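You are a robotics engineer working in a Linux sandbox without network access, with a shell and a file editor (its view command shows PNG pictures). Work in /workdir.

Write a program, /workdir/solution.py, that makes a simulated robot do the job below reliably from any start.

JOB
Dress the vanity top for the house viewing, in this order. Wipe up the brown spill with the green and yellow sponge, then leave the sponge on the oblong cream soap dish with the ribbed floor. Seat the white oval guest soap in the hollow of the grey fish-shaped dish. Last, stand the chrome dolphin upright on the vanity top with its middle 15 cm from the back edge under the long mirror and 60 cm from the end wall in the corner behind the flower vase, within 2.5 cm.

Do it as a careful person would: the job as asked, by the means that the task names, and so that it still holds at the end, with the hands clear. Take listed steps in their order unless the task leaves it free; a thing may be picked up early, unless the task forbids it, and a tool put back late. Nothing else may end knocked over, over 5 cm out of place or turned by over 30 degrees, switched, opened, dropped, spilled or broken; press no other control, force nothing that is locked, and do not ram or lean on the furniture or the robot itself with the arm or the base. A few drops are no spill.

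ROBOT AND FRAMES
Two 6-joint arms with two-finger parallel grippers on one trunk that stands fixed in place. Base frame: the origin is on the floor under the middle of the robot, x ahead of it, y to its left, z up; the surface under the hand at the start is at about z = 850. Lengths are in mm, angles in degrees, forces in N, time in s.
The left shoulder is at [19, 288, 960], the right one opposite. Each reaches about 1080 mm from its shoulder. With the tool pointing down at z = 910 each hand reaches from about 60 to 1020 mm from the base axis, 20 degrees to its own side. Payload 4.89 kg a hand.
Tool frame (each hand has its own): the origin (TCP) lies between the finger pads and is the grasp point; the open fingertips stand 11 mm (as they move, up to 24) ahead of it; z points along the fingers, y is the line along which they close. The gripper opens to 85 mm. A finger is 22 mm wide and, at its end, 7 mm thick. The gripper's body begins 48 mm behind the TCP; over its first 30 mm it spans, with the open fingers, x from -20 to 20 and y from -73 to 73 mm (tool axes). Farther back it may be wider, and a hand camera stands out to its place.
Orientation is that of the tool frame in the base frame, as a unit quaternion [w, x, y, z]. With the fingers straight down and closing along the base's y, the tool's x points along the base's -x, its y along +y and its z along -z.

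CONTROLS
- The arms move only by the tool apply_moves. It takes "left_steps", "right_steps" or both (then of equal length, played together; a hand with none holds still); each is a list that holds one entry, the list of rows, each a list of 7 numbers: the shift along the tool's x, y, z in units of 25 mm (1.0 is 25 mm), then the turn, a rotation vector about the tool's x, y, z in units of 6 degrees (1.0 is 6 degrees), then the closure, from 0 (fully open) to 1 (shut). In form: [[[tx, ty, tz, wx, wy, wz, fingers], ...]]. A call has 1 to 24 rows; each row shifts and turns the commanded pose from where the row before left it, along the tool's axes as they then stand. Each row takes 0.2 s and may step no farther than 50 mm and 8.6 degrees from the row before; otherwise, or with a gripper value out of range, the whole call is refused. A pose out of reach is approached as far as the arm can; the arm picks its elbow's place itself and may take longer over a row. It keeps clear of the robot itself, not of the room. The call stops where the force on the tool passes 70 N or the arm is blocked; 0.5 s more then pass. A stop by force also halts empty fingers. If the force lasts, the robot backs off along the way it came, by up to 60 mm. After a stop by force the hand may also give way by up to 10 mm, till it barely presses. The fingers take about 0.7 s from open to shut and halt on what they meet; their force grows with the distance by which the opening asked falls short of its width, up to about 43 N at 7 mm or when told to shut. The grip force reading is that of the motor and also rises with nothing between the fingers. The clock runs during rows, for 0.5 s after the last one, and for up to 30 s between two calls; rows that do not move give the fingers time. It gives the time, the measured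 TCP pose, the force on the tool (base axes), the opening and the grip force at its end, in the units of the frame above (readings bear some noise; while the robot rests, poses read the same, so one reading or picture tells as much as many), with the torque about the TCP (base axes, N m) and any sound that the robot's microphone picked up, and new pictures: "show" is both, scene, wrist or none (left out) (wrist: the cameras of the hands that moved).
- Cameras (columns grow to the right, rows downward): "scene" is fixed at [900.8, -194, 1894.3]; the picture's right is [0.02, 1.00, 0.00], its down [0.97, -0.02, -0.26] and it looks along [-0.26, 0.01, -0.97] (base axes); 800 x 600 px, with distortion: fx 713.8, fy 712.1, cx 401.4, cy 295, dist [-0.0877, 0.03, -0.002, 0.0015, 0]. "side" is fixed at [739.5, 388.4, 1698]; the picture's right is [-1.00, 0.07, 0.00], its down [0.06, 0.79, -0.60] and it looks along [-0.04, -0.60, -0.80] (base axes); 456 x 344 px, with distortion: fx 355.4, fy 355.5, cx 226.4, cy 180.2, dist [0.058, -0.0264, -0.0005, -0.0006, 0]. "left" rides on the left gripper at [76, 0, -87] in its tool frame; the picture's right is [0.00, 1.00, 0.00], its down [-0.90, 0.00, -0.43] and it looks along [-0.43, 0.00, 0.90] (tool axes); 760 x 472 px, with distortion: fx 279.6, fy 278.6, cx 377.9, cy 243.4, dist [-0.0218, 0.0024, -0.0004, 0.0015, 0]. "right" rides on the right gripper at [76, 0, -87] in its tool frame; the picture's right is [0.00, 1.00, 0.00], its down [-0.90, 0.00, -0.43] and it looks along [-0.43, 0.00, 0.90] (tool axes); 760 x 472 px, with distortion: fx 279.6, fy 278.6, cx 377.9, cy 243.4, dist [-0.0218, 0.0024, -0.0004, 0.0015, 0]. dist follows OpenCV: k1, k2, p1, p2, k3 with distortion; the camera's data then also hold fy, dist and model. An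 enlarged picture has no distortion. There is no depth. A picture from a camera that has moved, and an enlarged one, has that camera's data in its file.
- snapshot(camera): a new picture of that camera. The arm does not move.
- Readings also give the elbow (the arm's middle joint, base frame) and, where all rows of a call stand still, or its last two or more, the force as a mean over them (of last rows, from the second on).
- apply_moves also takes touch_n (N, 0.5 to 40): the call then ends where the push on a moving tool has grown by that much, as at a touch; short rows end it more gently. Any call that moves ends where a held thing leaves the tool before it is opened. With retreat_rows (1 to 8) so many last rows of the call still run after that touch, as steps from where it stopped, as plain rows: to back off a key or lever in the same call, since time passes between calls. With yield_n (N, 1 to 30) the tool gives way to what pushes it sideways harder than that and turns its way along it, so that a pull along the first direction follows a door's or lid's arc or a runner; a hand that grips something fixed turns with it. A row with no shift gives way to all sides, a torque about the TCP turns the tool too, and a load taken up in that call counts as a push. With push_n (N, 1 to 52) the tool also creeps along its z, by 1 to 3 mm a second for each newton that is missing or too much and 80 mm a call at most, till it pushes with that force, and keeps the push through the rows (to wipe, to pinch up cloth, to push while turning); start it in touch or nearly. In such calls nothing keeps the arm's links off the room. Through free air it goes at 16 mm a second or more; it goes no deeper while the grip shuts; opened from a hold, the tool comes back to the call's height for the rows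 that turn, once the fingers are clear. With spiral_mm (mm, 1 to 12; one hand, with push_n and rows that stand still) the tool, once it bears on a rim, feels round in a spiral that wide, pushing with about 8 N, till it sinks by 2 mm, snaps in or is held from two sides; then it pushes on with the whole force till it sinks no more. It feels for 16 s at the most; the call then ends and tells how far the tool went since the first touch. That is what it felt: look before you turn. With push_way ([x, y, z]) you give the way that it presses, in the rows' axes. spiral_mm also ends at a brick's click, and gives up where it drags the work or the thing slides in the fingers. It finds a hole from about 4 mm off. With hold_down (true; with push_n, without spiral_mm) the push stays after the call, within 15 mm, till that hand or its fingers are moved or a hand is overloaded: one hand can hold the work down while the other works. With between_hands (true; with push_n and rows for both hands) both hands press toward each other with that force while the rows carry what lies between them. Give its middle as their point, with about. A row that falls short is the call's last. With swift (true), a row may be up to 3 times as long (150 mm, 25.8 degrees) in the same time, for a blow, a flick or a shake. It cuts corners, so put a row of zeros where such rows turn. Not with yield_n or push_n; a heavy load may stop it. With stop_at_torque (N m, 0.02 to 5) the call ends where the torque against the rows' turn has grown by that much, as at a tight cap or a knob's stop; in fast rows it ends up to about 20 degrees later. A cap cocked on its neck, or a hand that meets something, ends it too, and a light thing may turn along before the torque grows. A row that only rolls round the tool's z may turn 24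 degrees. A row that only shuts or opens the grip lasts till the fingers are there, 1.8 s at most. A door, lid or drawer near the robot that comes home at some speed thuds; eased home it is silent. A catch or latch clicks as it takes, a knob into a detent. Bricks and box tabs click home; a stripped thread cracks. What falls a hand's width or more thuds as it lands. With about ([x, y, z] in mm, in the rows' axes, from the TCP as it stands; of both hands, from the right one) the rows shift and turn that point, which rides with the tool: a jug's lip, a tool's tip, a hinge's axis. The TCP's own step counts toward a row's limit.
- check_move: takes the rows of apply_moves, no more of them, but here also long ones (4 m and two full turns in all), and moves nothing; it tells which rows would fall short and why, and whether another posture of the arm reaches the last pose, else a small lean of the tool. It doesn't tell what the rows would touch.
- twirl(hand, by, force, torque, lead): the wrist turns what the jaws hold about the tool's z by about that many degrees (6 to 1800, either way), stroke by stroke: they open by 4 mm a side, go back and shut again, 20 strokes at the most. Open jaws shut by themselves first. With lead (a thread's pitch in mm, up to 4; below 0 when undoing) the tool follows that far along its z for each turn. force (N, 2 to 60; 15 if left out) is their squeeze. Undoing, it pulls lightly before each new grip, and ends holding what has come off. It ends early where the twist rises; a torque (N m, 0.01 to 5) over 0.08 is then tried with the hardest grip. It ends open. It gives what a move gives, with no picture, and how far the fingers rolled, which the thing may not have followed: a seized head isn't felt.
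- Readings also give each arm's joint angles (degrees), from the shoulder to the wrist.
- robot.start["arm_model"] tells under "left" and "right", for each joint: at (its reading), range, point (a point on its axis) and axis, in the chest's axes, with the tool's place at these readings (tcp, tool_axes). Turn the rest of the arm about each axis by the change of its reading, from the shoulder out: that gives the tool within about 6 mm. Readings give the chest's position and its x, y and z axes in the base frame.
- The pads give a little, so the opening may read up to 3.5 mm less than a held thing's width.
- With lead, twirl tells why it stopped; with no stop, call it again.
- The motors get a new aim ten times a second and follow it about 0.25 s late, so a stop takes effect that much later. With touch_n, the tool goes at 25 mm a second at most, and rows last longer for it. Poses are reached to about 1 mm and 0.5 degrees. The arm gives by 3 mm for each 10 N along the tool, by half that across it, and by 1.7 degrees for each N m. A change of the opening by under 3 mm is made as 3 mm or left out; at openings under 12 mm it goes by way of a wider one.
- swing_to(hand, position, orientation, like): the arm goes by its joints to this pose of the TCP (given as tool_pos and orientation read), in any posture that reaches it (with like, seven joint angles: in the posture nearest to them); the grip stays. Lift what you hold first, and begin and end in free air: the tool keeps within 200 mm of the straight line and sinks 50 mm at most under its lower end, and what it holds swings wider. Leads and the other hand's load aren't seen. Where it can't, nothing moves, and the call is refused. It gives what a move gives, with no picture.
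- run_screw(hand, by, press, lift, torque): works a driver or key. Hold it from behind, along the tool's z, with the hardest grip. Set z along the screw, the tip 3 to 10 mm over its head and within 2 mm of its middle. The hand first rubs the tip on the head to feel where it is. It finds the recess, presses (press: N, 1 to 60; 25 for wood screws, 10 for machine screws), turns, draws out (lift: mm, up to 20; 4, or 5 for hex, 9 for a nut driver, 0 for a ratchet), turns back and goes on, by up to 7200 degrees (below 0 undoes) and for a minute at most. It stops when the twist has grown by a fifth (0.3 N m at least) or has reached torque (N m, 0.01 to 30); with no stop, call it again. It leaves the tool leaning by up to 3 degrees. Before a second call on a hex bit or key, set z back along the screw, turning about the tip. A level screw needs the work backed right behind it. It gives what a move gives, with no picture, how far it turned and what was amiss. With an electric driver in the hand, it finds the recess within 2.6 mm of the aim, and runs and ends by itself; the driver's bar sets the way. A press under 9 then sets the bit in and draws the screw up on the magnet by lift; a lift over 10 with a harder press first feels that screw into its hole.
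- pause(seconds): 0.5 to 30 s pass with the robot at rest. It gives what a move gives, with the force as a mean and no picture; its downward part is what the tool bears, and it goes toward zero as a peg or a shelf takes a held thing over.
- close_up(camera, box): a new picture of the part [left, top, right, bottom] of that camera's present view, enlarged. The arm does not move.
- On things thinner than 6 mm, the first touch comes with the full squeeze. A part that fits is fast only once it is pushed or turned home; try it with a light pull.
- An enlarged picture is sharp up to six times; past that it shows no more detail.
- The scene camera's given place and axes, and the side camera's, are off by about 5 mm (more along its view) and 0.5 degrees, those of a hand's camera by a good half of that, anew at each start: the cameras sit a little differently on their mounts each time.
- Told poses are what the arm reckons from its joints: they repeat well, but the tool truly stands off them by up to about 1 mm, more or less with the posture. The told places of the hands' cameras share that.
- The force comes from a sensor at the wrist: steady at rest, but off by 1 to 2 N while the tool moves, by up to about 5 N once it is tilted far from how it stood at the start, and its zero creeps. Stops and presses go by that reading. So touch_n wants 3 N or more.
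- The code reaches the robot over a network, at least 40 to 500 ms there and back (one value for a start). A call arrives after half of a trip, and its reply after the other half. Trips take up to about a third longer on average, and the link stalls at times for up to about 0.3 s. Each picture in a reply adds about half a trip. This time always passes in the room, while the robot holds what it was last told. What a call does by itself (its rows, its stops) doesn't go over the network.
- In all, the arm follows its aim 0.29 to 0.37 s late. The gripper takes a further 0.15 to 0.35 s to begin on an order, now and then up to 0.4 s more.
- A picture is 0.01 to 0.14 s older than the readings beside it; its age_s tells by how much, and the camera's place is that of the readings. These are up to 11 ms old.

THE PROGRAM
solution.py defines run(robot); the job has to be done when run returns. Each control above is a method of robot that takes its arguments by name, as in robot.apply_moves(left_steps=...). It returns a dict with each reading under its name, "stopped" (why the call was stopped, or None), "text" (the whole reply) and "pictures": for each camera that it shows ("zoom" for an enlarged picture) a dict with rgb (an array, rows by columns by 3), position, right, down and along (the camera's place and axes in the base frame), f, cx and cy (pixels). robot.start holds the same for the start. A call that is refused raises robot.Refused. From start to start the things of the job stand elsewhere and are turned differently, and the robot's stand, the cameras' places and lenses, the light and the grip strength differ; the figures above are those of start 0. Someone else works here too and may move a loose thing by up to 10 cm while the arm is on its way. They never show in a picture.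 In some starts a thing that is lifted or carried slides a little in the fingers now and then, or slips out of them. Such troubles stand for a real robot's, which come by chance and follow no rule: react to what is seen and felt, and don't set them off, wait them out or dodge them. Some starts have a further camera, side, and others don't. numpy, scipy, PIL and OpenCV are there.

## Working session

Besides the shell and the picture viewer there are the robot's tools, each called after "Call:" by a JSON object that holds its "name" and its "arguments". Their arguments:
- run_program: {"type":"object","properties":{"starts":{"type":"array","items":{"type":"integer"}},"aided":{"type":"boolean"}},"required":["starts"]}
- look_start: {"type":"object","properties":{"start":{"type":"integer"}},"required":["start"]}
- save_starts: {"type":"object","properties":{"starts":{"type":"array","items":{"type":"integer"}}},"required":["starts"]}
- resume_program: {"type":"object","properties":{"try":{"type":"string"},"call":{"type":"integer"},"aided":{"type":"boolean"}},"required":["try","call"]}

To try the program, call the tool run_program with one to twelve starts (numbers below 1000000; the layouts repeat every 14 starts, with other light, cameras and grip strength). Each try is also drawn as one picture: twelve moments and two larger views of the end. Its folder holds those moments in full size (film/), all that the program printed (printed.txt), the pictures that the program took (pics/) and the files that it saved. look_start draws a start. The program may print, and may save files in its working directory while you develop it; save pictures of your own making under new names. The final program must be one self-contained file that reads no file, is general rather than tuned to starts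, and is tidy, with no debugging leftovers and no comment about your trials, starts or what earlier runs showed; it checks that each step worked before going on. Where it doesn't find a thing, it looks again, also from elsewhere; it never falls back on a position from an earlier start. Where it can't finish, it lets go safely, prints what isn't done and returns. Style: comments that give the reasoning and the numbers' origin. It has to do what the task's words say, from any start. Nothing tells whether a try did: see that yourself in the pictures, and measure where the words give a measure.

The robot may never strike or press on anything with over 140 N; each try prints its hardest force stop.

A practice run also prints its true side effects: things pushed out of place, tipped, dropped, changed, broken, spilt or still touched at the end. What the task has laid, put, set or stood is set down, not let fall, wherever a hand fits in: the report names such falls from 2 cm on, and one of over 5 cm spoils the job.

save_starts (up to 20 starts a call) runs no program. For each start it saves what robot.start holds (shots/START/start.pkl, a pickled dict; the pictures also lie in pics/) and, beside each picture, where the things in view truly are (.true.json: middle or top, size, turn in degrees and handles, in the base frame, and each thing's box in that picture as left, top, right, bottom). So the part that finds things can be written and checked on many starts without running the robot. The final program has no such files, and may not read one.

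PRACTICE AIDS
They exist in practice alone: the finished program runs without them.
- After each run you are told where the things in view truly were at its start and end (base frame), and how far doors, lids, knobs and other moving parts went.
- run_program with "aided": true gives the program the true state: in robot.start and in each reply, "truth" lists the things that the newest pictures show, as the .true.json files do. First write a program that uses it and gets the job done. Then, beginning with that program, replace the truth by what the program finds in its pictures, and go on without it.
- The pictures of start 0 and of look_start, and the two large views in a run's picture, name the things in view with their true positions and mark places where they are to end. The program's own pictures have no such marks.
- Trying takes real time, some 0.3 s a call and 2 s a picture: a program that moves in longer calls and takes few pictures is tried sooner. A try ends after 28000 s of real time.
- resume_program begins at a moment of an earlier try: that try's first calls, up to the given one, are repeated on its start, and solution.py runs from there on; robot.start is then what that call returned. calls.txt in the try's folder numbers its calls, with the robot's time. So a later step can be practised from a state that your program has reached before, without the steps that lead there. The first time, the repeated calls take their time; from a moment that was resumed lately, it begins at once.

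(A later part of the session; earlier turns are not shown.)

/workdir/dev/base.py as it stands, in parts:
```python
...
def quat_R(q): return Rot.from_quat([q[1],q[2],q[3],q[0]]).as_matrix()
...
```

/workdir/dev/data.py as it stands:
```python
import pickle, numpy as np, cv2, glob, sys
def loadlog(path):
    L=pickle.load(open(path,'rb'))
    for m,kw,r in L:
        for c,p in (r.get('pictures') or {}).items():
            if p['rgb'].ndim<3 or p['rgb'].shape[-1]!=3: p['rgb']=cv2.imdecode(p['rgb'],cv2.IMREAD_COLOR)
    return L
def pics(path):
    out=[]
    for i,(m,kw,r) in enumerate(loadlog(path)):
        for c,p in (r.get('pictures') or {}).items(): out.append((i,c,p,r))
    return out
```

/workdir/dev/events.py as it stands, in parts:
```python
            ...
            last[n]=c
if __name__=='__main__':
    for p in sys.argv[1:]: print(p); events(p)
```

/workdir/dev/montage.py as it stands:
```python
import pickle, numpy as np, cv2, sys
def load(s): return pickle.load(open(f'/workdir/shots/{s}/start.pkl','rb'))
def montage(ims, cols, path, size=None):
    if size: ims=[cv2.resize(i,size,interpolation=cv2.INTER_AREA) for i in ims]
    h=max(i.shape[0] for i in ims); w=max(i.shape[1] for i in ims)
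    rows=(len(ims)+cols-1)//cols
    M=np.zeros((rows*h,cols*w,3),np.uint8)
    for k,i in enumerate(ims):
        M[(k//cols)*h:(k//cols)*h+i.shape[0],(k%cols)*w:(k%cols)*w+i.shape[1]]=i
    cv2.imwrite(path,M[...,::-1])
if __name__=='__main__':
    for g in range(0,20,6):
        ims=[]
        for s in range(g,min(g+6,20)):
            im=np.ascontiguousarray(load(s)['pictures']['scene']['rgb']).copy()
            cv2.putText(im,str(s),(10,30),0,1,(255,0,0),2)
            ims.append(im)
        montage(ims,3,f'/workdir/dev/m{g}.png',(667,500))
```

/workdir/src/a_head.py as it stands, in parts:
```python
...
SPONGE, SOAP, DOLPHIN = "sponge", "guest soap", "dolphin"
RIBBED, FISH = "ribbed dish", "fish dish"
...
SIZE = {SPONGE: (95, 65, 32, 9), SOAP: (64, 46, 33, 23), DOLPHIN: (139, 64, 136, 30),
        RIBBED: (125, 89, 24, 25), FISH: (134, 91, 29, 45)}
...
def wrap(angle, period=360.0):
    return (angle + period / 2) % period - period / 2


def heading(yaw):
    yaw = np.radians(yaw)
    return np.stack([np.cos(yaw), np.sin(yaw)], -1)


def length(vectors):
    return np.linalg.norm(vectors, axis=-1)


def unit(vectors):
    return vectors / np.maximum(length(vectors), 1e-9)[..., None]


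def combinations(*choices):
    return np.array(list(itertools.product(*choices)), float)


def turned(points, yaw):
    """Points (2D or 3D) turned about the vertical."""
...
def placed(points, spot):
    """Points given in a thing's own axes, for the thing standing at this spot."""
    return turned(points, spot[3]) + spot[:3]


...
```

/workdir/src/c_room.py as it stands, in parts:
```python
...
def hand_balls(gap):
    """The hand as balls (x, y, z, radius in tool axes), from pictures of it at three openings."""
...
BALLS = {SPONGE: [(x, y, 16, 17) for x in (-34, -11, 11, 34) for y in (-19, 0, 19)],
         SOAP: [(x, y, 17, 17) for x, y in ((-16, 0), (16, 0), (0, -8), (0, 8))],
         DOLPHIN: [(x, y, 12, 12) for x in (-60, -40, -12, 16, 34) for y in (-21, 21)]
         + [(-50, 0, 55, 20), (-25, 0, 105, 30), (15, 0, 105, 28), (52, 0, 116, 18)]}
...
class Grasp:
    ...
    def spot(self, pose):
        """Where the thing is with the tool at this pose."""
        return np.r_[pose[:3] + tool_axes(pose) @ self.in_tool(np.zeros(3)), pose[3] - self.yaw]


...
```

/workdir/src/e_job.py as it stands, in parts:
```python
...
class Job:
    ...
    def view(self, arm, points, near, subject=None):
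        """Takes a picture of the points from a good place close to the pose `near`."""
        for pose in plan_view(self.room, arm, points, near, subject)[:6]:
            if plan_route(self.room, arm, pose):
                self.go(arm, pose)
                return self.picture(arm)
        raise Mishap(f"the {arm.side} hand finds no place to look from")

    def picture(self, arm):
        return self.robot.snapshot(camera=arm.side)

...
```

View /workdir/dev/a.png

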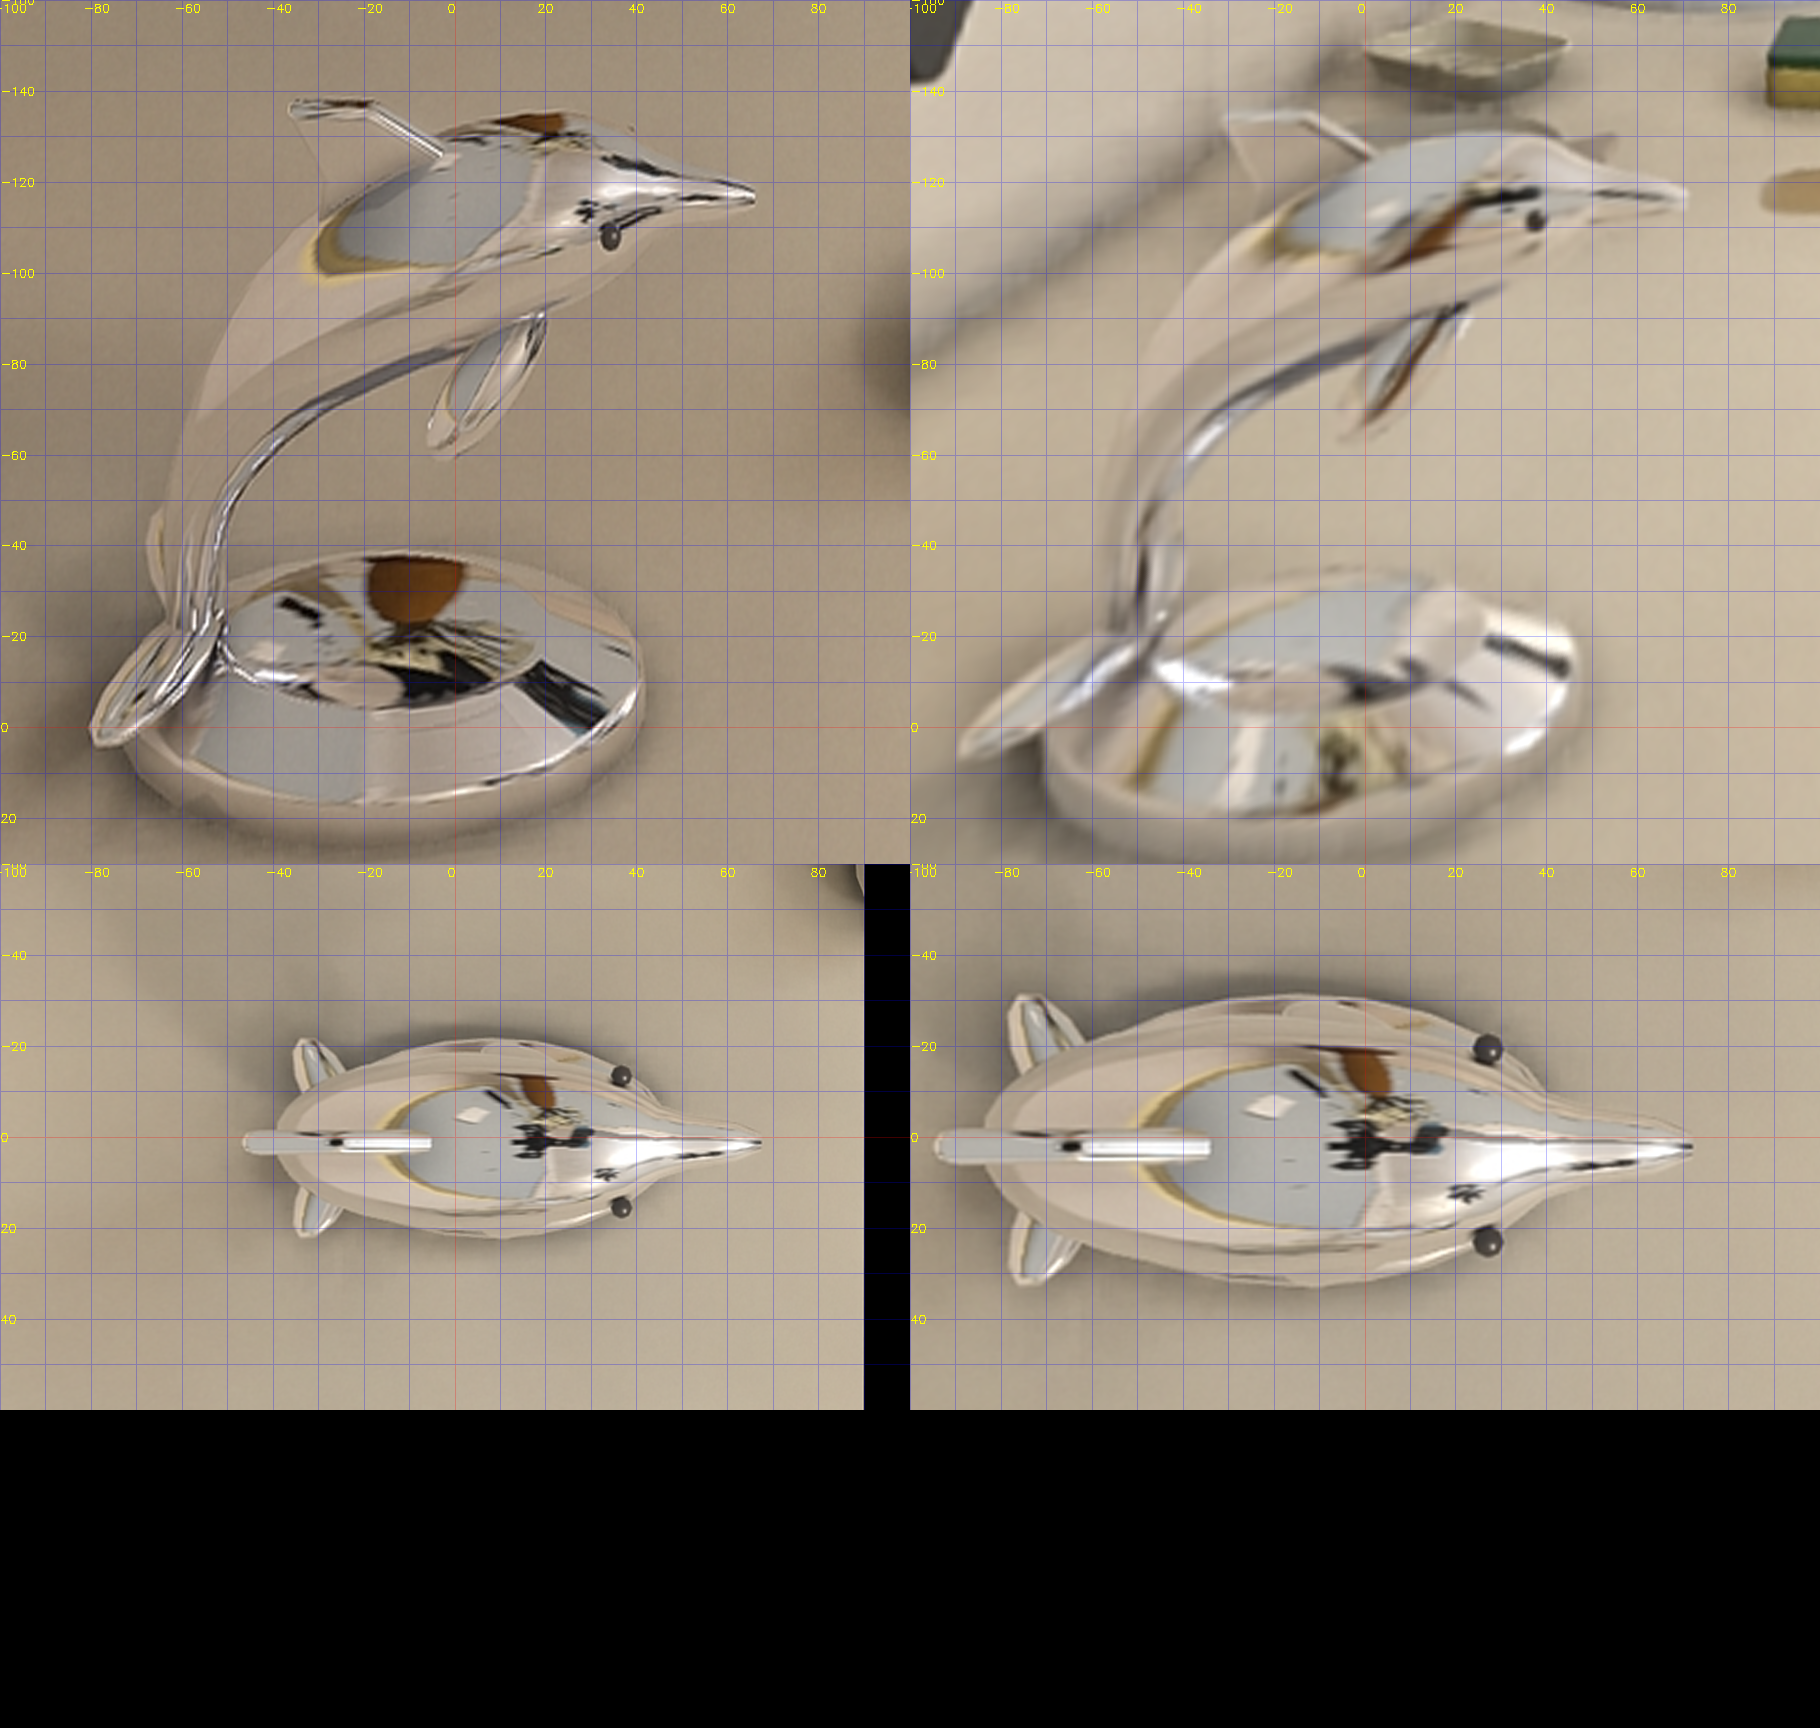

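```bash
cd /workdir; cat > src/b_see.py <<'E'

# -------------------------------------------------------------------------------------- seeing

def behind_balls(eye, points, centres, radii):
    """Whether the sight line from the eye to each point passes through one of the balls."""
    to_ball = centres - eye
    far = length(to_ball) > radii + 15                     # leaves out the camera's own housing
    edge = np.sqrt(1 - (radii[far] / length(to_ball[far])) ** 2)
    return (unit(points - eye) @ unit(to_ball[far]).T > edge).any(-1)


class Picture:
    """A picture freed of distortion, as the cues that tell the things from the beige top.

    The cues are logarithms, so their differences do not depend on brightness or colour cast.
    They are NaN outside the picture and behind the given balls (the hand and its load).
    """

    def __init__(self, data, balls=None):
        self.eye, self.focal = np.array(data["position"]), data["f"]
        lens = np.array([[data["f"], 0, data["cx"]], [0, data["fy"], data["cy"]], [0, 0, 1]])
        self.matrix = lens @ [data["right"], data["down"], data["along"]]
        size = data["rgb"].shape[1::-1]
        maps = cv2.initUndistortRectifyMap(lens, np.array(data["dist"]), None, lens, size, cv2.CV_32F)
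        logs = np.log(cv2.GaussianBlur(np.float32(data["rgb"]), (0, 0), 0.6) + 8)
        logs = cv2.remap(logs, *maps, cv2.INTER_LINEAR, borderValue=(np.nan,) * 3)
        if balls is not None:
            column, row = np.meshgrid(*(np.arange(1.5, side, 4) for side in size))
            rays = np.dstack([column, row, np.ones_like(row)]) @ np.linalg.inv(self.matrix).T
            hidden = np.uint8(behind_balls(self.eye, self.eye + rays, *balls))
            logs[cv2.resize(hidden, size, interpolation=cv2.INTER_NEAREST) > 0] = np.nan
        red, green, blue = cv2.split(logs)
        self.cues = {"light": (green + blue) / 2, "green": green - red, "brown": red - blue}

    def sample(self, cue, points, shifts=np.zeros((1, 2))):
        """The cue at each of the points (columns), moved over the top by each shift (rows)."""
        across, down, depth = (np.float32(self.matrix[:, :2] @ shifts.T)[:, :, None]
                               + np.float32(self.matrix @ (points - self.eye).T)[:, None])
        depth = np.maximum(depth, 1e-3)
        return cv2.remap(self.cues[cue], across / depth, down / depth, cv2.INTER_LINEAR,
                         borderValue=np.nan)


def rounded(long, wide, corner, count):
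    """Evenly spaced points round an oblong with rounded corners."""
    angle = np.arange(0.5, 361)
    ring = heading(angle) * corner + np.sign(heading(angle)) * (long / 2 - corner, wide / 2 - corner)
    run = np.r_[0, np.cumsum(length(np.diff(ring, axis=0)))]
    at = np.linspace(0, run[-1], count, endpoint=False)
    return np.c_[np.interp(at, run, ring[:, 0]), np.interp(at, run, ring[:, 1])]


def marks(name, spot):
    """Points round a thing that must be in view for it to be found."""
    long, wide, high, corner = SIZE[name]
    ring = rounded(long + 12, wide + 12, corner, 16)
    return placed(np.r_[np.c_[ring, np.full(16, high)], np.c_[ring, np.zeros(16)]], spot)


# The dolphin's body from tail to nose (along, height, radius), from a rectified side view.
SPINE = np.array([(-51, 24, 5), (-50, 42, 6.5), (-44, 62, 9.5), (-33, 80, 13.5), (-17, 96, 16.5),
                  (2, 107, 18.5), (20, 113, 17), (36, 116, 12), (48, 117, 5.5), (68, 117, 2)])


def outline(name, eye, count):
    """A thing's outline as seen from the eye, in its own axes: points and the way out from each."""
    long, wide, high, corner = SIZE[name]
    circle = heading(np.linspace(0, 360, count, endpoint=False))
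    if name == SOAP:                          # an ellipsoid: a sphere's horizon, stretched
        half = np.array([long, wide, high]) / 2
        eye = eye / half - (0, 0, 1)
        across = np.linalg.svd(eye[None])[2][1:]
        horizon = eye / (eye @ eye) + np.sqrt(1 - 1 / (eye @ eye)) * circle @ across
        return (horizon + (0, 0, 1)) * half, unit(horizon / half)
    ring = {FISH: circle * (long / 2, wide / 2), DOLPHIN: circle * (56, 31.5) - (13, 0)}.get(name)
    if ring is None:
        ring = rounded(long, wide, corner, count)
    points = np.c_[ring, np.full(count, 6 if name == DOLPHIN else high)]
    along = np.roll(points, -1, 0) - np.roll(points, 1, 0)
    out = unit(np.cross(along, eye - points))
    if name == DOLPHIN:                       # its oval foot, and both flanks of its body
        at = np.linspace(0, len(SPINE) - 1, count // 2)
        x, z, radius = (np.interp(at, range(len(SPINE)), column) for column in SPINE.T)
        spine = np.c_[x, 0 * x, z]
        flank = unit(np.cross(np.gradient(spine, axis=0), eye - spine))
        points = np.r_[points, spine + radius[:, None] * flank, spine - radius[:, None] * flank]
        out = np.r_[out, flank, -flank]
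        free = ~behind_balls(eye, points + 2 * out, spine, radius)
        points, out = points[free], out[free]
    return points, out
E
cat > dev/ev.py <<'E'
import sys, glob, pickle, os, time, numpy as np, cv2
from data import loadlog
from base import quat_R
def build(parts=('a_head','b_see','c_room')):
    import types
    m=types.ModuleType('S'); sys.modules['S']=m
    exec(compile(''.join(open(f'/workdir/src/{p}.py').read() for p in parts),'S','exec'),m.__dict__)
    return m
S=build()
NAMES={"sponge":S.SPONGE,"guest soap":S.SOAP,"chrome dolphin":S.DOLPHIN,"soap dish":S.RIBBED,"spa dish":S.FISH}
def true_spots(things):
    out={}
    for t in things:
        n=NAMES.get(t["name"])
        if n==S.SPONGE:
            k=np.array(t["corners"]); e=max([k[1]-k[0]+k[2]-k[3],k[2]-k[1]+k[3]-k[0]],key=lambda v:np.hypot(*v[:2]))
            out[n]=np.r_[t["centre"][:2],t["centre"][2]-16,np.degrees(np.arctan2(e[1],e[0]))]
        elif n==S.FISH: out[n]=np.r_[t["top"][:2],t["top"][2]-4,t["yaw"]]
        elif n==S.SOAP: out[n]=np.r_[t["centre"][:2],t["centre"][2]-17,t["yaw"]]
        elif n: out[n]=np.r_[t["centre"][:2],t["foot_top_z"][0],t["yaw"]]
    return out
def samples(path):
    """yield (tag, camera, data, balls, truth spots, held, vanity)"""
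    L=loadlog(path); known={}; v=None
    for i,(m,kw,r) in enumerate(L):
        if 'left_tool_pos' in r: rd=r
        known={**known,**true_spots(r.get('truth') or [])}
        for t in r.get('truth') or []:
            if t['name']=='vanity top': v=np.array(t['top'])
        for c,p in (r.get('pictures') or {}).items():
            balls=None; held=None
            if c in('left','right'):
                P=np.array(rd[c+'_tool_pos']); R=quat_R(rd[c+'_orientation']); b=S.hand_balls(rd[c+'_finger_gap'])
                C,rad=P+b[:,:3]@R.T,b[:,3]
                for n in (S.SPONGE,S.SOAP,S.DOLPHIN):
                    if rd[c+'_finger_force']>3 and rd[c+'_finger_gap']<66 and np.linalg.norm(known[n][:2]-P[:2])<40 and known[n][2]>858:
                        held=n; bb=np.array(S.BALLS[n],float); C=np.r_[C,S.placed(bb[:,:3],known[n])]; rad=np.r_[rad,bb[:,3]]
                balls=(C,rad+1)
            yield (f"{path.split('/')[-2]}:{i}",c,p,balls,dict(known),held,v)
def shots(s):
    d=pickle.load(open(f'/workdir/shots/{s}/start.pkl','rb'))
    import json
    T=[t for f in glob.glob(f'/workdir/shots/{s}/pics/*.true.json') for t in json.load(open(f))['things']]
    v=[np.array(t['top']) for t in T if t['name']=='vanity top'][0]
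    for c,p in d['pictures'].items():
        balls=None
        if c in('left','right'):
            P=np.array(d[c+'_tool_pos']); R=quat_R(d[c+'_orientation']); b=S.hand_balls(85); balls=(P+b[:,:3]@R.T,b[:,3]+1)
        yield (f'shot{s}',c,p,balls,true_spots(T),None,v)
def draw(pic,rgb,name,spot,col=(255,0,0),k=1):
    pts,out=S.outline(name,S.turned(pic.eye-spot[:3],-spot[3]),48)
    h=(S.placed(pts,spot)-pic.eye)@pic.matrix.T
    for u,v,w in h:
        if w>1: cv2.circle(rgb,(int((u/w+.5)*k*16-8),int((v/w+.5)*k*16-8)),12,col,-1,cv2.LINE_AA,4)
def show(pic,p,k=1):
    K=np.array([[p['f'],0,p['cx']],[0,p['fy'],p['cy']],[0,0,1]])
    im=cv2.undistort(np.ascontiguousarray(p['rgb']),K,np.array(p['dist']))
    im[np.isnan(pic.cues['light']),2]=160
    return cv2.resize(im,None,fx=k,fy=k,interpolation=cv2.INTER_CUBIC)
E
cd dev; python3 - <<'E'
from ev import *
from montage import montage
ims=[]
for tag,c,p,balls,T,held,v in samples('../runs/006_start4/log.pkl'):
    if tag.endswith(':0'): continue
    pic=S.Picture(p,balls); im=show(pic,p)
    for n,sp in T.items():
        if n!=held: draw(pic,im,n,sp)
    cv2.putText(im,tag,(10,30),0,.7,(255,0,0),2); ims.append(im)
montage([ims[i] for i in (0,1,4,5,6,10,11,12,14,15)],2,'a.png')
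E
```

```text
(no output)
```

View /workdir/dev/a.png

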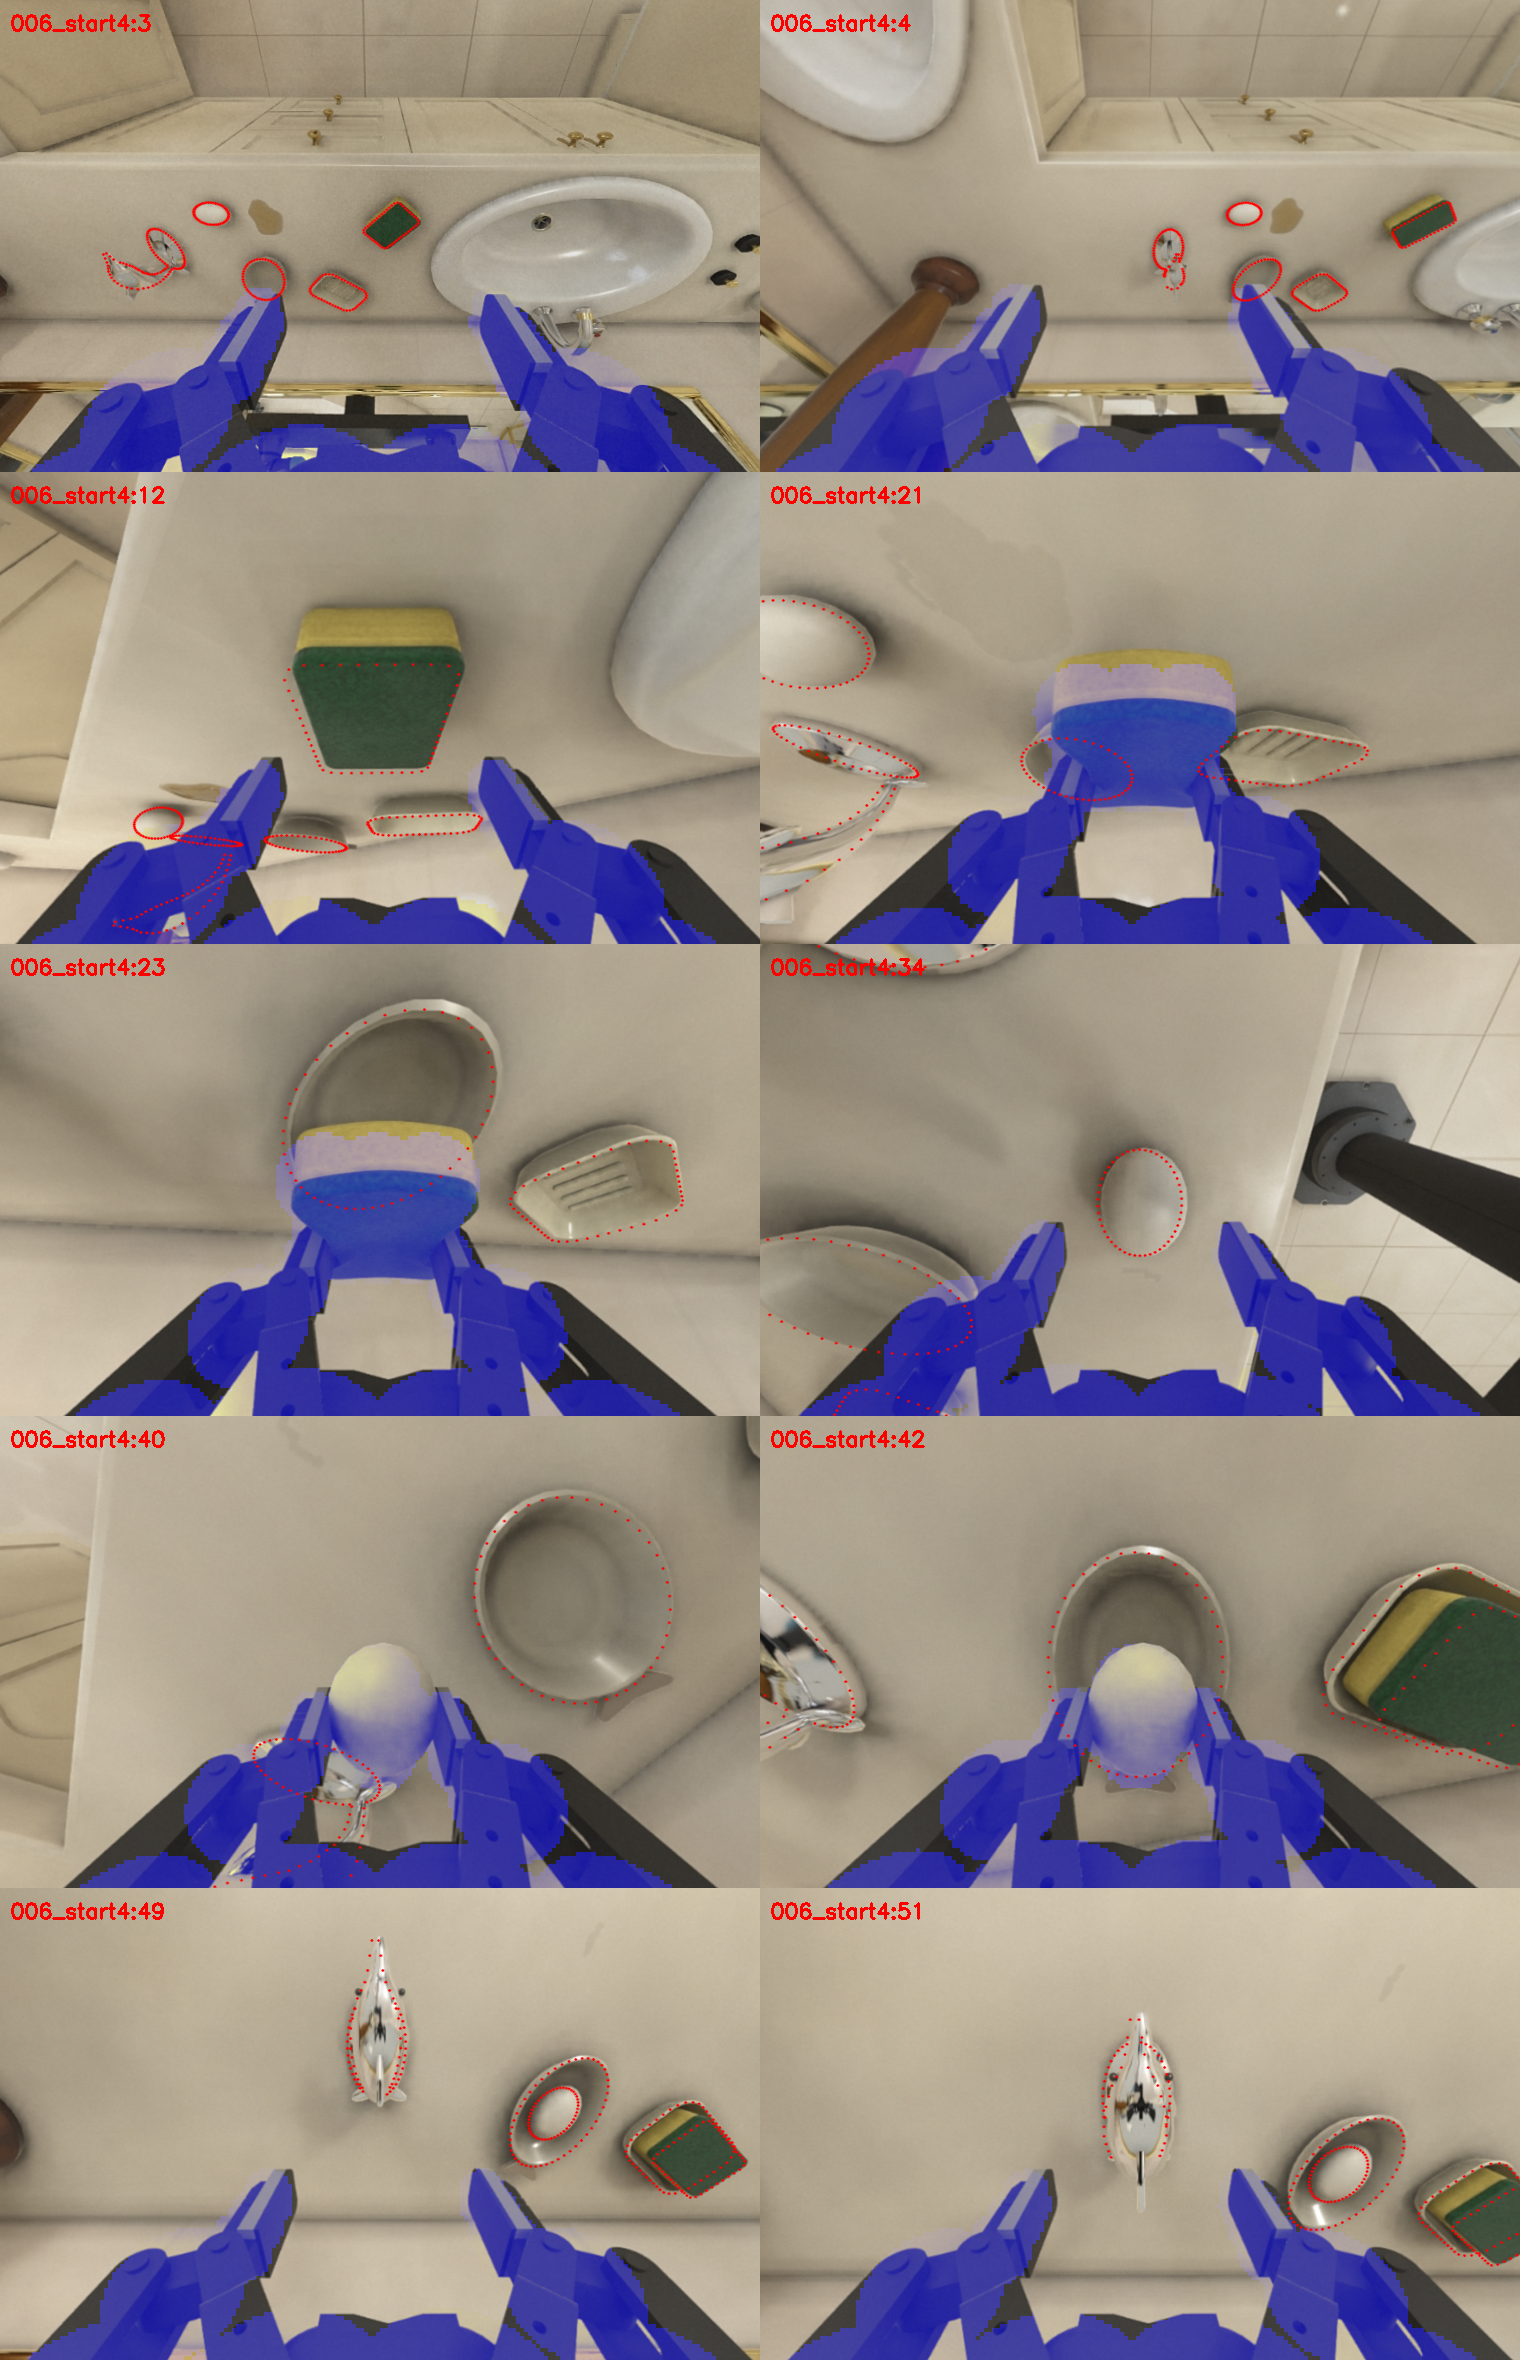

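```bash
cd /workdir; python3 - <<'E'
s=open('src/b_see.py').read()
s=s.replace('''    out = unit(np.cross(along, eye - points))
''','''    if name == SPONGE:                        # on the near side the 6 mm green pad shows its edge
        points[np.cross(along, eye - points)[:, 2] < 0, 2] -= 6
    out = unit(np.cross(along, eye - points))
''')
s+='''

def match(picture, name, spot, shifts, count):
    """How well the outline shows (0 to 1) with the thing at the spot, moved by each shift."""
    points, out = outline(name, turned(picture.eye - spot[:3], -spot[3]), count)
    step = max(1.5, 1.2 * length(picture.eye - spot[:3]) / picture.focal)
    inside, edge, outside, beyond = (
        picture.sample("green" if name == SPONGE else "light", placed(points + k * step * out, spot), shifts)
        for k in (-1.5, -0.5, 0.5, 1.5))
    shows = RULE(name, inside, edge, outside, beyond)
    seen = np.isfinite(shows)
    return np.nansum(shows, 1) / np.maximum(seen.sum(1), 0.75 * len(points))


def RULE(name, a, b, c, d):
    if name == SPONGE:
        return np.tanh((a + b - c - d) / 0.5)
    if name == SOAP:
        return np.tanh((a + b - c - d - abs(a - b) - abs(c-d)) / 0.15)
    if name == DOLPHIN:
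        return np.tanh((abs(a - b) + abs(b - c) - 2 * abs(c - d)) / 0.1)
    return np.tanh((2 * b - a - c) / 0.1)


def find(picture, name, middles, reach, yaws=None):
    """The spot within reach of one of the middles at which the outline shows best, and its score."""
    def best(spots, reach, step, count):
        shifts = combinations(*[np.arange(-reach, reach + 1e-6, step)] * 2)
        scores = np.array([match(picture, name, spot, shifts, count) for spot in spots])
        which, shift = np.unravel_index(scores.argmax(), scores.shape)
        return spots[which] + np.r_[shifts[shift], 0, 0], scores.max()
    yaws = range(0, 360 if name == DOLPHIN else 180, 10)
    found = [best([np.r_[middle, yaw] for yaw in yaws], reach, 3, 32) for middle in middles]
    out = []
    for spot, _ in sorted(found, key=lambda pair: -pair[1])[:4]:
        for step in (1.5, 0.5):
            spot, score = best(spot + np.outer(np.arange(-3, 4) * 2 * step, [0, 0, 0, 1]), 3 * step, step, 64)
        out.append((spot, score))
    return sorted(out, key=lambda pair: -pair[1])
'''
open('src/b_see.py','w').write(s)
E
cd dev; cat > prof.py <<'E'
from ev import *
import collections
# mean profiles across the outline at the truth, aligned by local search
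res=collections.defaultdict(list)
for s in range(2,14):
  for tag,c,p,balls,T,held,v in samples(f'../runs/006_start{s}/log.pkl'):
    if c=='side': continue
    pic=S.Picture(p,balls)
    for n,sp in T.items():
        if n==held: continue
        d=pic.eye-sp[:3]; dist=np.linalg.norm(d)
        if d[2]/dist<0.6: continue
        pts,out=S.outline(n,S.turned(d,-sp[3]),48)
        if np.isfinite(pic.sample('light',S.placed(pts,sp))).mean()<0.8: continue
        if n in(S.RIBBED,S.FISH) and any(np.linalg.norm(T[k][:2]-sp[:2])<30 for k in (S.SPONGE,S.SOAP)): continue
        t=time.time()
        f,sc=S.find(pic,n,[sp[:3]],24 if c=='scene' else 12)[0]
        e=f-sp; e[3]=S.wrap(e[3],360 if n==S.DOLPHIN else 180)
        res[n,'scene' if c=='scene' else 'far' if dist>350 else 'near'].append((*e,sc,tag))
for k in sorted(res):
    a=np.array([r[:5] for r in res[k]]); d=np.hypot(a[:,0],a[:,1])
    print(k,len(a),'dist med %.1f p90 %.1f max %.1f'%(np.median(d),np.percentile(d,90),d.max()),'yaw p90 %.1f max %.1f'%(np.percentile(abs(a[:,3]),90),abs(a[:,3]).max()),'score min %.2f p10 %.2f med %.2f'%(a[:,4].min(),np.percentile(a[:,4],10),np.median(a[:,4])), res[k][d.argmax()][5])
E
time python3 prof.py
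```

```text
('dolphin', 'far') 30 dist med 6.3 p90 13.9 max 18.2 yaw p90 21.5 max 167.0 score min 0.22 p10 0.32 med 0.42 006_start2:0
('dolphin', 'near') 39 dist med 8.2 p90 14.9 max 15.8 yaw p90 164.2 max 174.0 score min 0.22 p10 0.29 med 0.37 006_start3:48
('dolphin', 'scene') 14 dist med 14.3 p90 21.7 max 24.7 yaw p90 164.2 max 169.0 score min 0.21 p10 0.26 med 0.36 006_start2:0
('fish dish', 'far') 17 dist med 7.1 p90 10.0 max 11.0 yaw p90 5.4 max 6.0 score min 0.60 p10 0.62 med 0.72 006_start13:0
('fish dish', 'near') 17 dist med 4.1 p90 6.2 max 10.9 yaw p90 5.8 max 16.0 score min 0.25 p10 0.51 med 0.68 006_start9:40
('fish dish', 'scene') 14 dist med 7.8 p90 13.0 max 15.2 yaw p90 1.0 max 1.0 score min 0.80 p10 0.81 med 0.83 006_start7:0
('guest soap', 'far') 62 dist med 5.0 p90 8.0 max 12.8 yaw p90 12.9 max 29.0 score min 0.62 p10 0.73 med 0.86 006_start2:3
('guest soap', 'near') 44 dist med 2.1 p90 4.8 max 8.0 yaw p90 9.0 max 68.0 score min 0.07 p10 0.63 med 0.85 006_start11:34
('guest soap', 'scene') 14 dist med 8.4 p90 12.3 max 16.4 yaw p90 5.0 max 6.0 score min 0.64 p10 0.73 med 0.89 006_start7:0
('ribbed dish', 'far') 24 dist med 4.5 p90 8.0 max 12.7 yaw p90 1.0 max 2.0 score min 0.65 p10 0.68 med 0.75 006_start13:4
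('ribbed dish', 'near') 11 dist med 4.5 p90 6.3 max 11.5 yaw p90 2.0 max 47.0 score min 0.25 p10 0.41 med 0.59 006_start5:23
('ribbed dish', 'scene') 12 dist med 7.7 p90 14.4 max 15.5 yaw p90 1.0 max 1.0 score min 0.67 p10 0.72 med 0.86 006_start7:0
('sponge', 'far') 40 dist med 3.9 p90 8.2 max 9.8 yaw p90 0.8 max 1.8 score min 0.66 p10 0.69 med 0.73 006_start13:49
('sponge', 'near') 36 dist med 2.5 p90 4.5 max 6.3 yaw p90 0.8 max 1.7 score min 0.45 p10 0.70 med 0.82 006_start2:9
('sponge', 'scene') 14 dist med 9.0 p90 15.4 max 16.4 yaw p90 1.1 max 1.2 score min 0.71 p10 0.72 med 0.75 006_start7:0
real	0m48.681s
user	0m28.343s
sys	0m0.738s
```

```bash
cd /workdir/dev; cat > calib.py <<'E'
from ev import *
from scipy.optimize import least_squares
from scipy.spatial.transform import Rotation as Rot
H={S.SPONGE:30,S.SOAP:16.5,S.RIBBED:24,S.FISH:29}
def fix(p,x):
    A=np.array([p['right'],p['down'],p['along']]); q=dict(p)
    q['position']=np.array(p['position'])+x[:3]@A
    q['right'],q['down'],q['along']=Rot.from_rotvec(x[3:],degrees=True).as_matrix()@A
    return q
def calibrate(items):
    obs={}
    for tag,c,p,balls,T,held,v in items:
        if c=='side': continue
        pic=S.Picture(p,balls)
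        for n,sp in T.items():
            if n==held or n==S.DOLPHIN or sp[2]>858: continue
            d=pic.eye-sp[:3]; dist=np.linalg.norm(d)
            if d[2]/dist<0.5: continue
            f,sc=S.find(pic,n,[sp[:3]],24 if c=='scene' else 12)[0]
            if sc>0.62: obs.setdefault(c,[]).append((p,f[:3]+[0,0,H[n]],sp[:3]+[0,0,H[n]],n))
    out={}
    for c,O in obs.items():
        def r(x):
            e=[]
            for p,f,t,n in O:
                q=fix(p,x); A=np.array([p['right'],p['down'],p['along']]); B=np.array([q['right'],q['down'],q['along']])
                ray=(A@(f-p['position']))@B; g=q['position']+ray*(t[2]-q['position'][2])/ray[2]; e+=list((g-t)[:2])
            return np.r_[e,x[:3]/(6 if c=='scene' else 3),x[3:]/(.6 if c=='scene' else .35)]
        s=least_squares(r,np.zeros(6),loss='soft_l1'); out[c]=s.x
        print('  ',c,len(O),np.round(s.x,2),'rms before %.1f after %.1f'%(np.sqrt(np.mean(r(np.zeros(6))[:-6]**2)),np.sqrt(np.mean(r(s.x)[:-6]**2))))
    return out
if __name__=='__main__':
    C={}
    for s in range(2,14):
        print(s); C[f'006_start{s}']=calibrate(samples(f'../runs/006_start{s}/log.pkl'))
    pickle.dump(C,open('calib.pkl','wb'))
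E
time python3 calib.py
```

```text
2
   scene 4 [-0.38  2.3  -2.3   0.25 -0.04 -0.14] rms before 5.4 after 0.5
   right 15 [-1.    1.86  0.07  0.05  0.39 -0.13] rms before 4.1 after 1.3
   left 8 [ 3.25  1.04  8.41  0.25 -0.25 -0.  ] rms before 5.5 after 0.5
3
   scene 4 [ 1.38  1.13  0.17  0.3  -0.32  0.15] rms before 7.2 after 0.2
   right 17 [ 1.32 -0.73 -3.69  0.38 -0.08 -0.03] rms before 3.3 after 0.6
   left 10 [ 1.36 -0.67  4.04  0.38  0.04 -0.14] rms before 2.4 after 0.7
4
   scene 4 [ -2.7    0.86 -10.4    0.09   0.28   0.25] rms before 6.5 after 0.6
   right 22 [-2.52  1.23  0.24  0.08 -0.05 -0.07] rms before 2.3 after 1.1
   left 7 [-2.75 -2.46  0.99  0.09  0.13  0.32] rms before 2.7 after 0.8
5
   scene 4 [ 0.55  0.98 -0.76  0.29 -0.18 -0.1 ] rms before 5.3 after 0.3
   right 15 [ 0.16 -1.1   6.12  0.43 -0.15  0.11] rms before 3.6 after 1.7
   left 12 [ 0.77 -3.19 -0.46  0.31 -0.03  0.56] rms before 2.3 after 0.7
6
   scene 4 [  0.05  -0.78 -10.94  -0.36   0.07   0.33] rms before 6.1 after 0.5
   right 22 [-0.42  2.21  3.25  0.53  0.03 -0.14] rms before 5.2 after 1.0
   left 10 [2.07 0.64 3.58 0.12 0.05 0.21] rms before 2.2 after 0.5
7
   scene 4 [-4.82  0.05 -5.11  0.14  0.6  -0.13] rms before 11.3 after 0.4
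   right 23 [-2.66 -0.19  4.49  0.44 -0.07  0.02] rms before 3.7 after 1.1
   left 8 [-1.14  2.23 -1.39  0.15 -0.21 -0.05] rms before 4.0 after 0.9
8
   scene 4 [ 0.15 -1.18  3.55 -0.18 -0.19  0.22] rms before 4.6 after 0.4
   right 26 [-1.04 -1.72 -0.18  0.32 -0.05 -0.4 ] rms before 2.4 after 1.2
   left 7 [ 0.4   3.26 -0.63  0.07 -0.18  0.22] rms before 4.8 after 0.4
9
   scene 4 [ 2.57  1.41 -3.56  0.19 -0.22 -0.13] rms before 5.8 after 0.3
   right 11 [-2.44 -0.87  4.51  0.07 -0.33 -0.35] rms before 3.4 after 2.6
   left 12 [ 2.23 -1.82  0.32  0.18 -0.19  0.34] rms before 3.1 after 0.5
10
   scene 10 [ 1.94 -4.55  5.42 -0.25  0.54  0.25] rms before 9.5 after 0.6
   right 17 [-1.32 -1.69  4.81  0.27 -0.07 -0.01] rms before 2.9 after 1.2
   left 11 [ 0.31  0.58  1.19  0.2  -0.13  0.18] rms before 2.5 after 0.8
11
   scene 4 [ 0.78 -0.56 -0.84 -0.03 -0.04 -0.07] rms before 1.3 after 0.4
   right 20 [ 1.23 -1.91 -2.13 -0.2  -0.23 -0.12] rms before 3.8 after 1.8
   left 10 [ 0.09 -2.17  3.5  -0.06 -0.06  0.2 ] rms before 3.5 after 0.8
12
   scene 4 [-2.88  0.17  6.77  0.05  0.05  0.21] rms before 2.5 after 0.4
   right 19 [-0.52  1.61  4.93  0.12  0.12 -0.  ] rms before 4.0 after 1.7
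   left 10 [ 0.12  0.19 -1.45  0.   -0.4   0.18] rms before 3.0 after 0.9
13
   scene 4 [ 0.56  0.11 -0.18 -0.22 -0.19  0.31] rms before 4.8 after 0.5
   right 24 [ 0.8  -0.84 -1.08  0.56 -0.33 -0.06] rms before 5.3 after 1.2
   left 5 [-0.92 -2.33 -2.61  0.16 -0.07  0.19] rms before 1.7 after 0.5
real	0m29.609s
user	0m26.871s
sys	0m1.129s
```

```bash
cd /workdir/dev; python3 - <<'E'
from calib import *
from montage import montage
C=pickle.load(open('calib.pkl','rb'))
ims=[]
for s in (2,4,6,13):
    d=pickle.load(open(f'../shots/{s}/start.pkl','rb'))
    c='left' if s==2 else 'right'
    p=fix(d['pictures'][c],C[f'006_start{s}'][c]); pic=S.Picture(p); k=5
    im=show(pic,p,k); P=np.array(d[c+'_tool_pos']); R=quat_R(d[c+'_orientation']); g=d[c+'_finger_gap']/2
    print(R.T@(d['pictures'][c]['position']-P), p['f'])
    def px(X):
        h=(P+np.array(X)@R.T-pic.eye)@pic.matrix.T; return tuple(int(v) for v in (h[:2]/h[2]+.5)*k)
    for sy in(-1,1):
        L=[(-11,g,-26),(-11,g,11),(11,g,11),(11,g+7,11),(11,g+7,-26),(11,g,-26),(11,g,11)]
        for a,b in zip(L,L[1:]): cv2.line(im,px(np.array(a)*[1,sy,1]),px(np.array(b)*[1,sy,1]),(255,0,0),1)
    ims.append(im[260*k:390*k,200*k:560*k])
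montage(ims,1,'a.png')
E
```

```text
[ 77.   1. -87.] 279.6
[ 76.27364763   1.5        -86.74762635] 279.6
[ 7.76000000e+01  2.65997734e-02 -8.67002266e+01] 279.6
[ 76.4  -1.4 -86.6] 279.6
```

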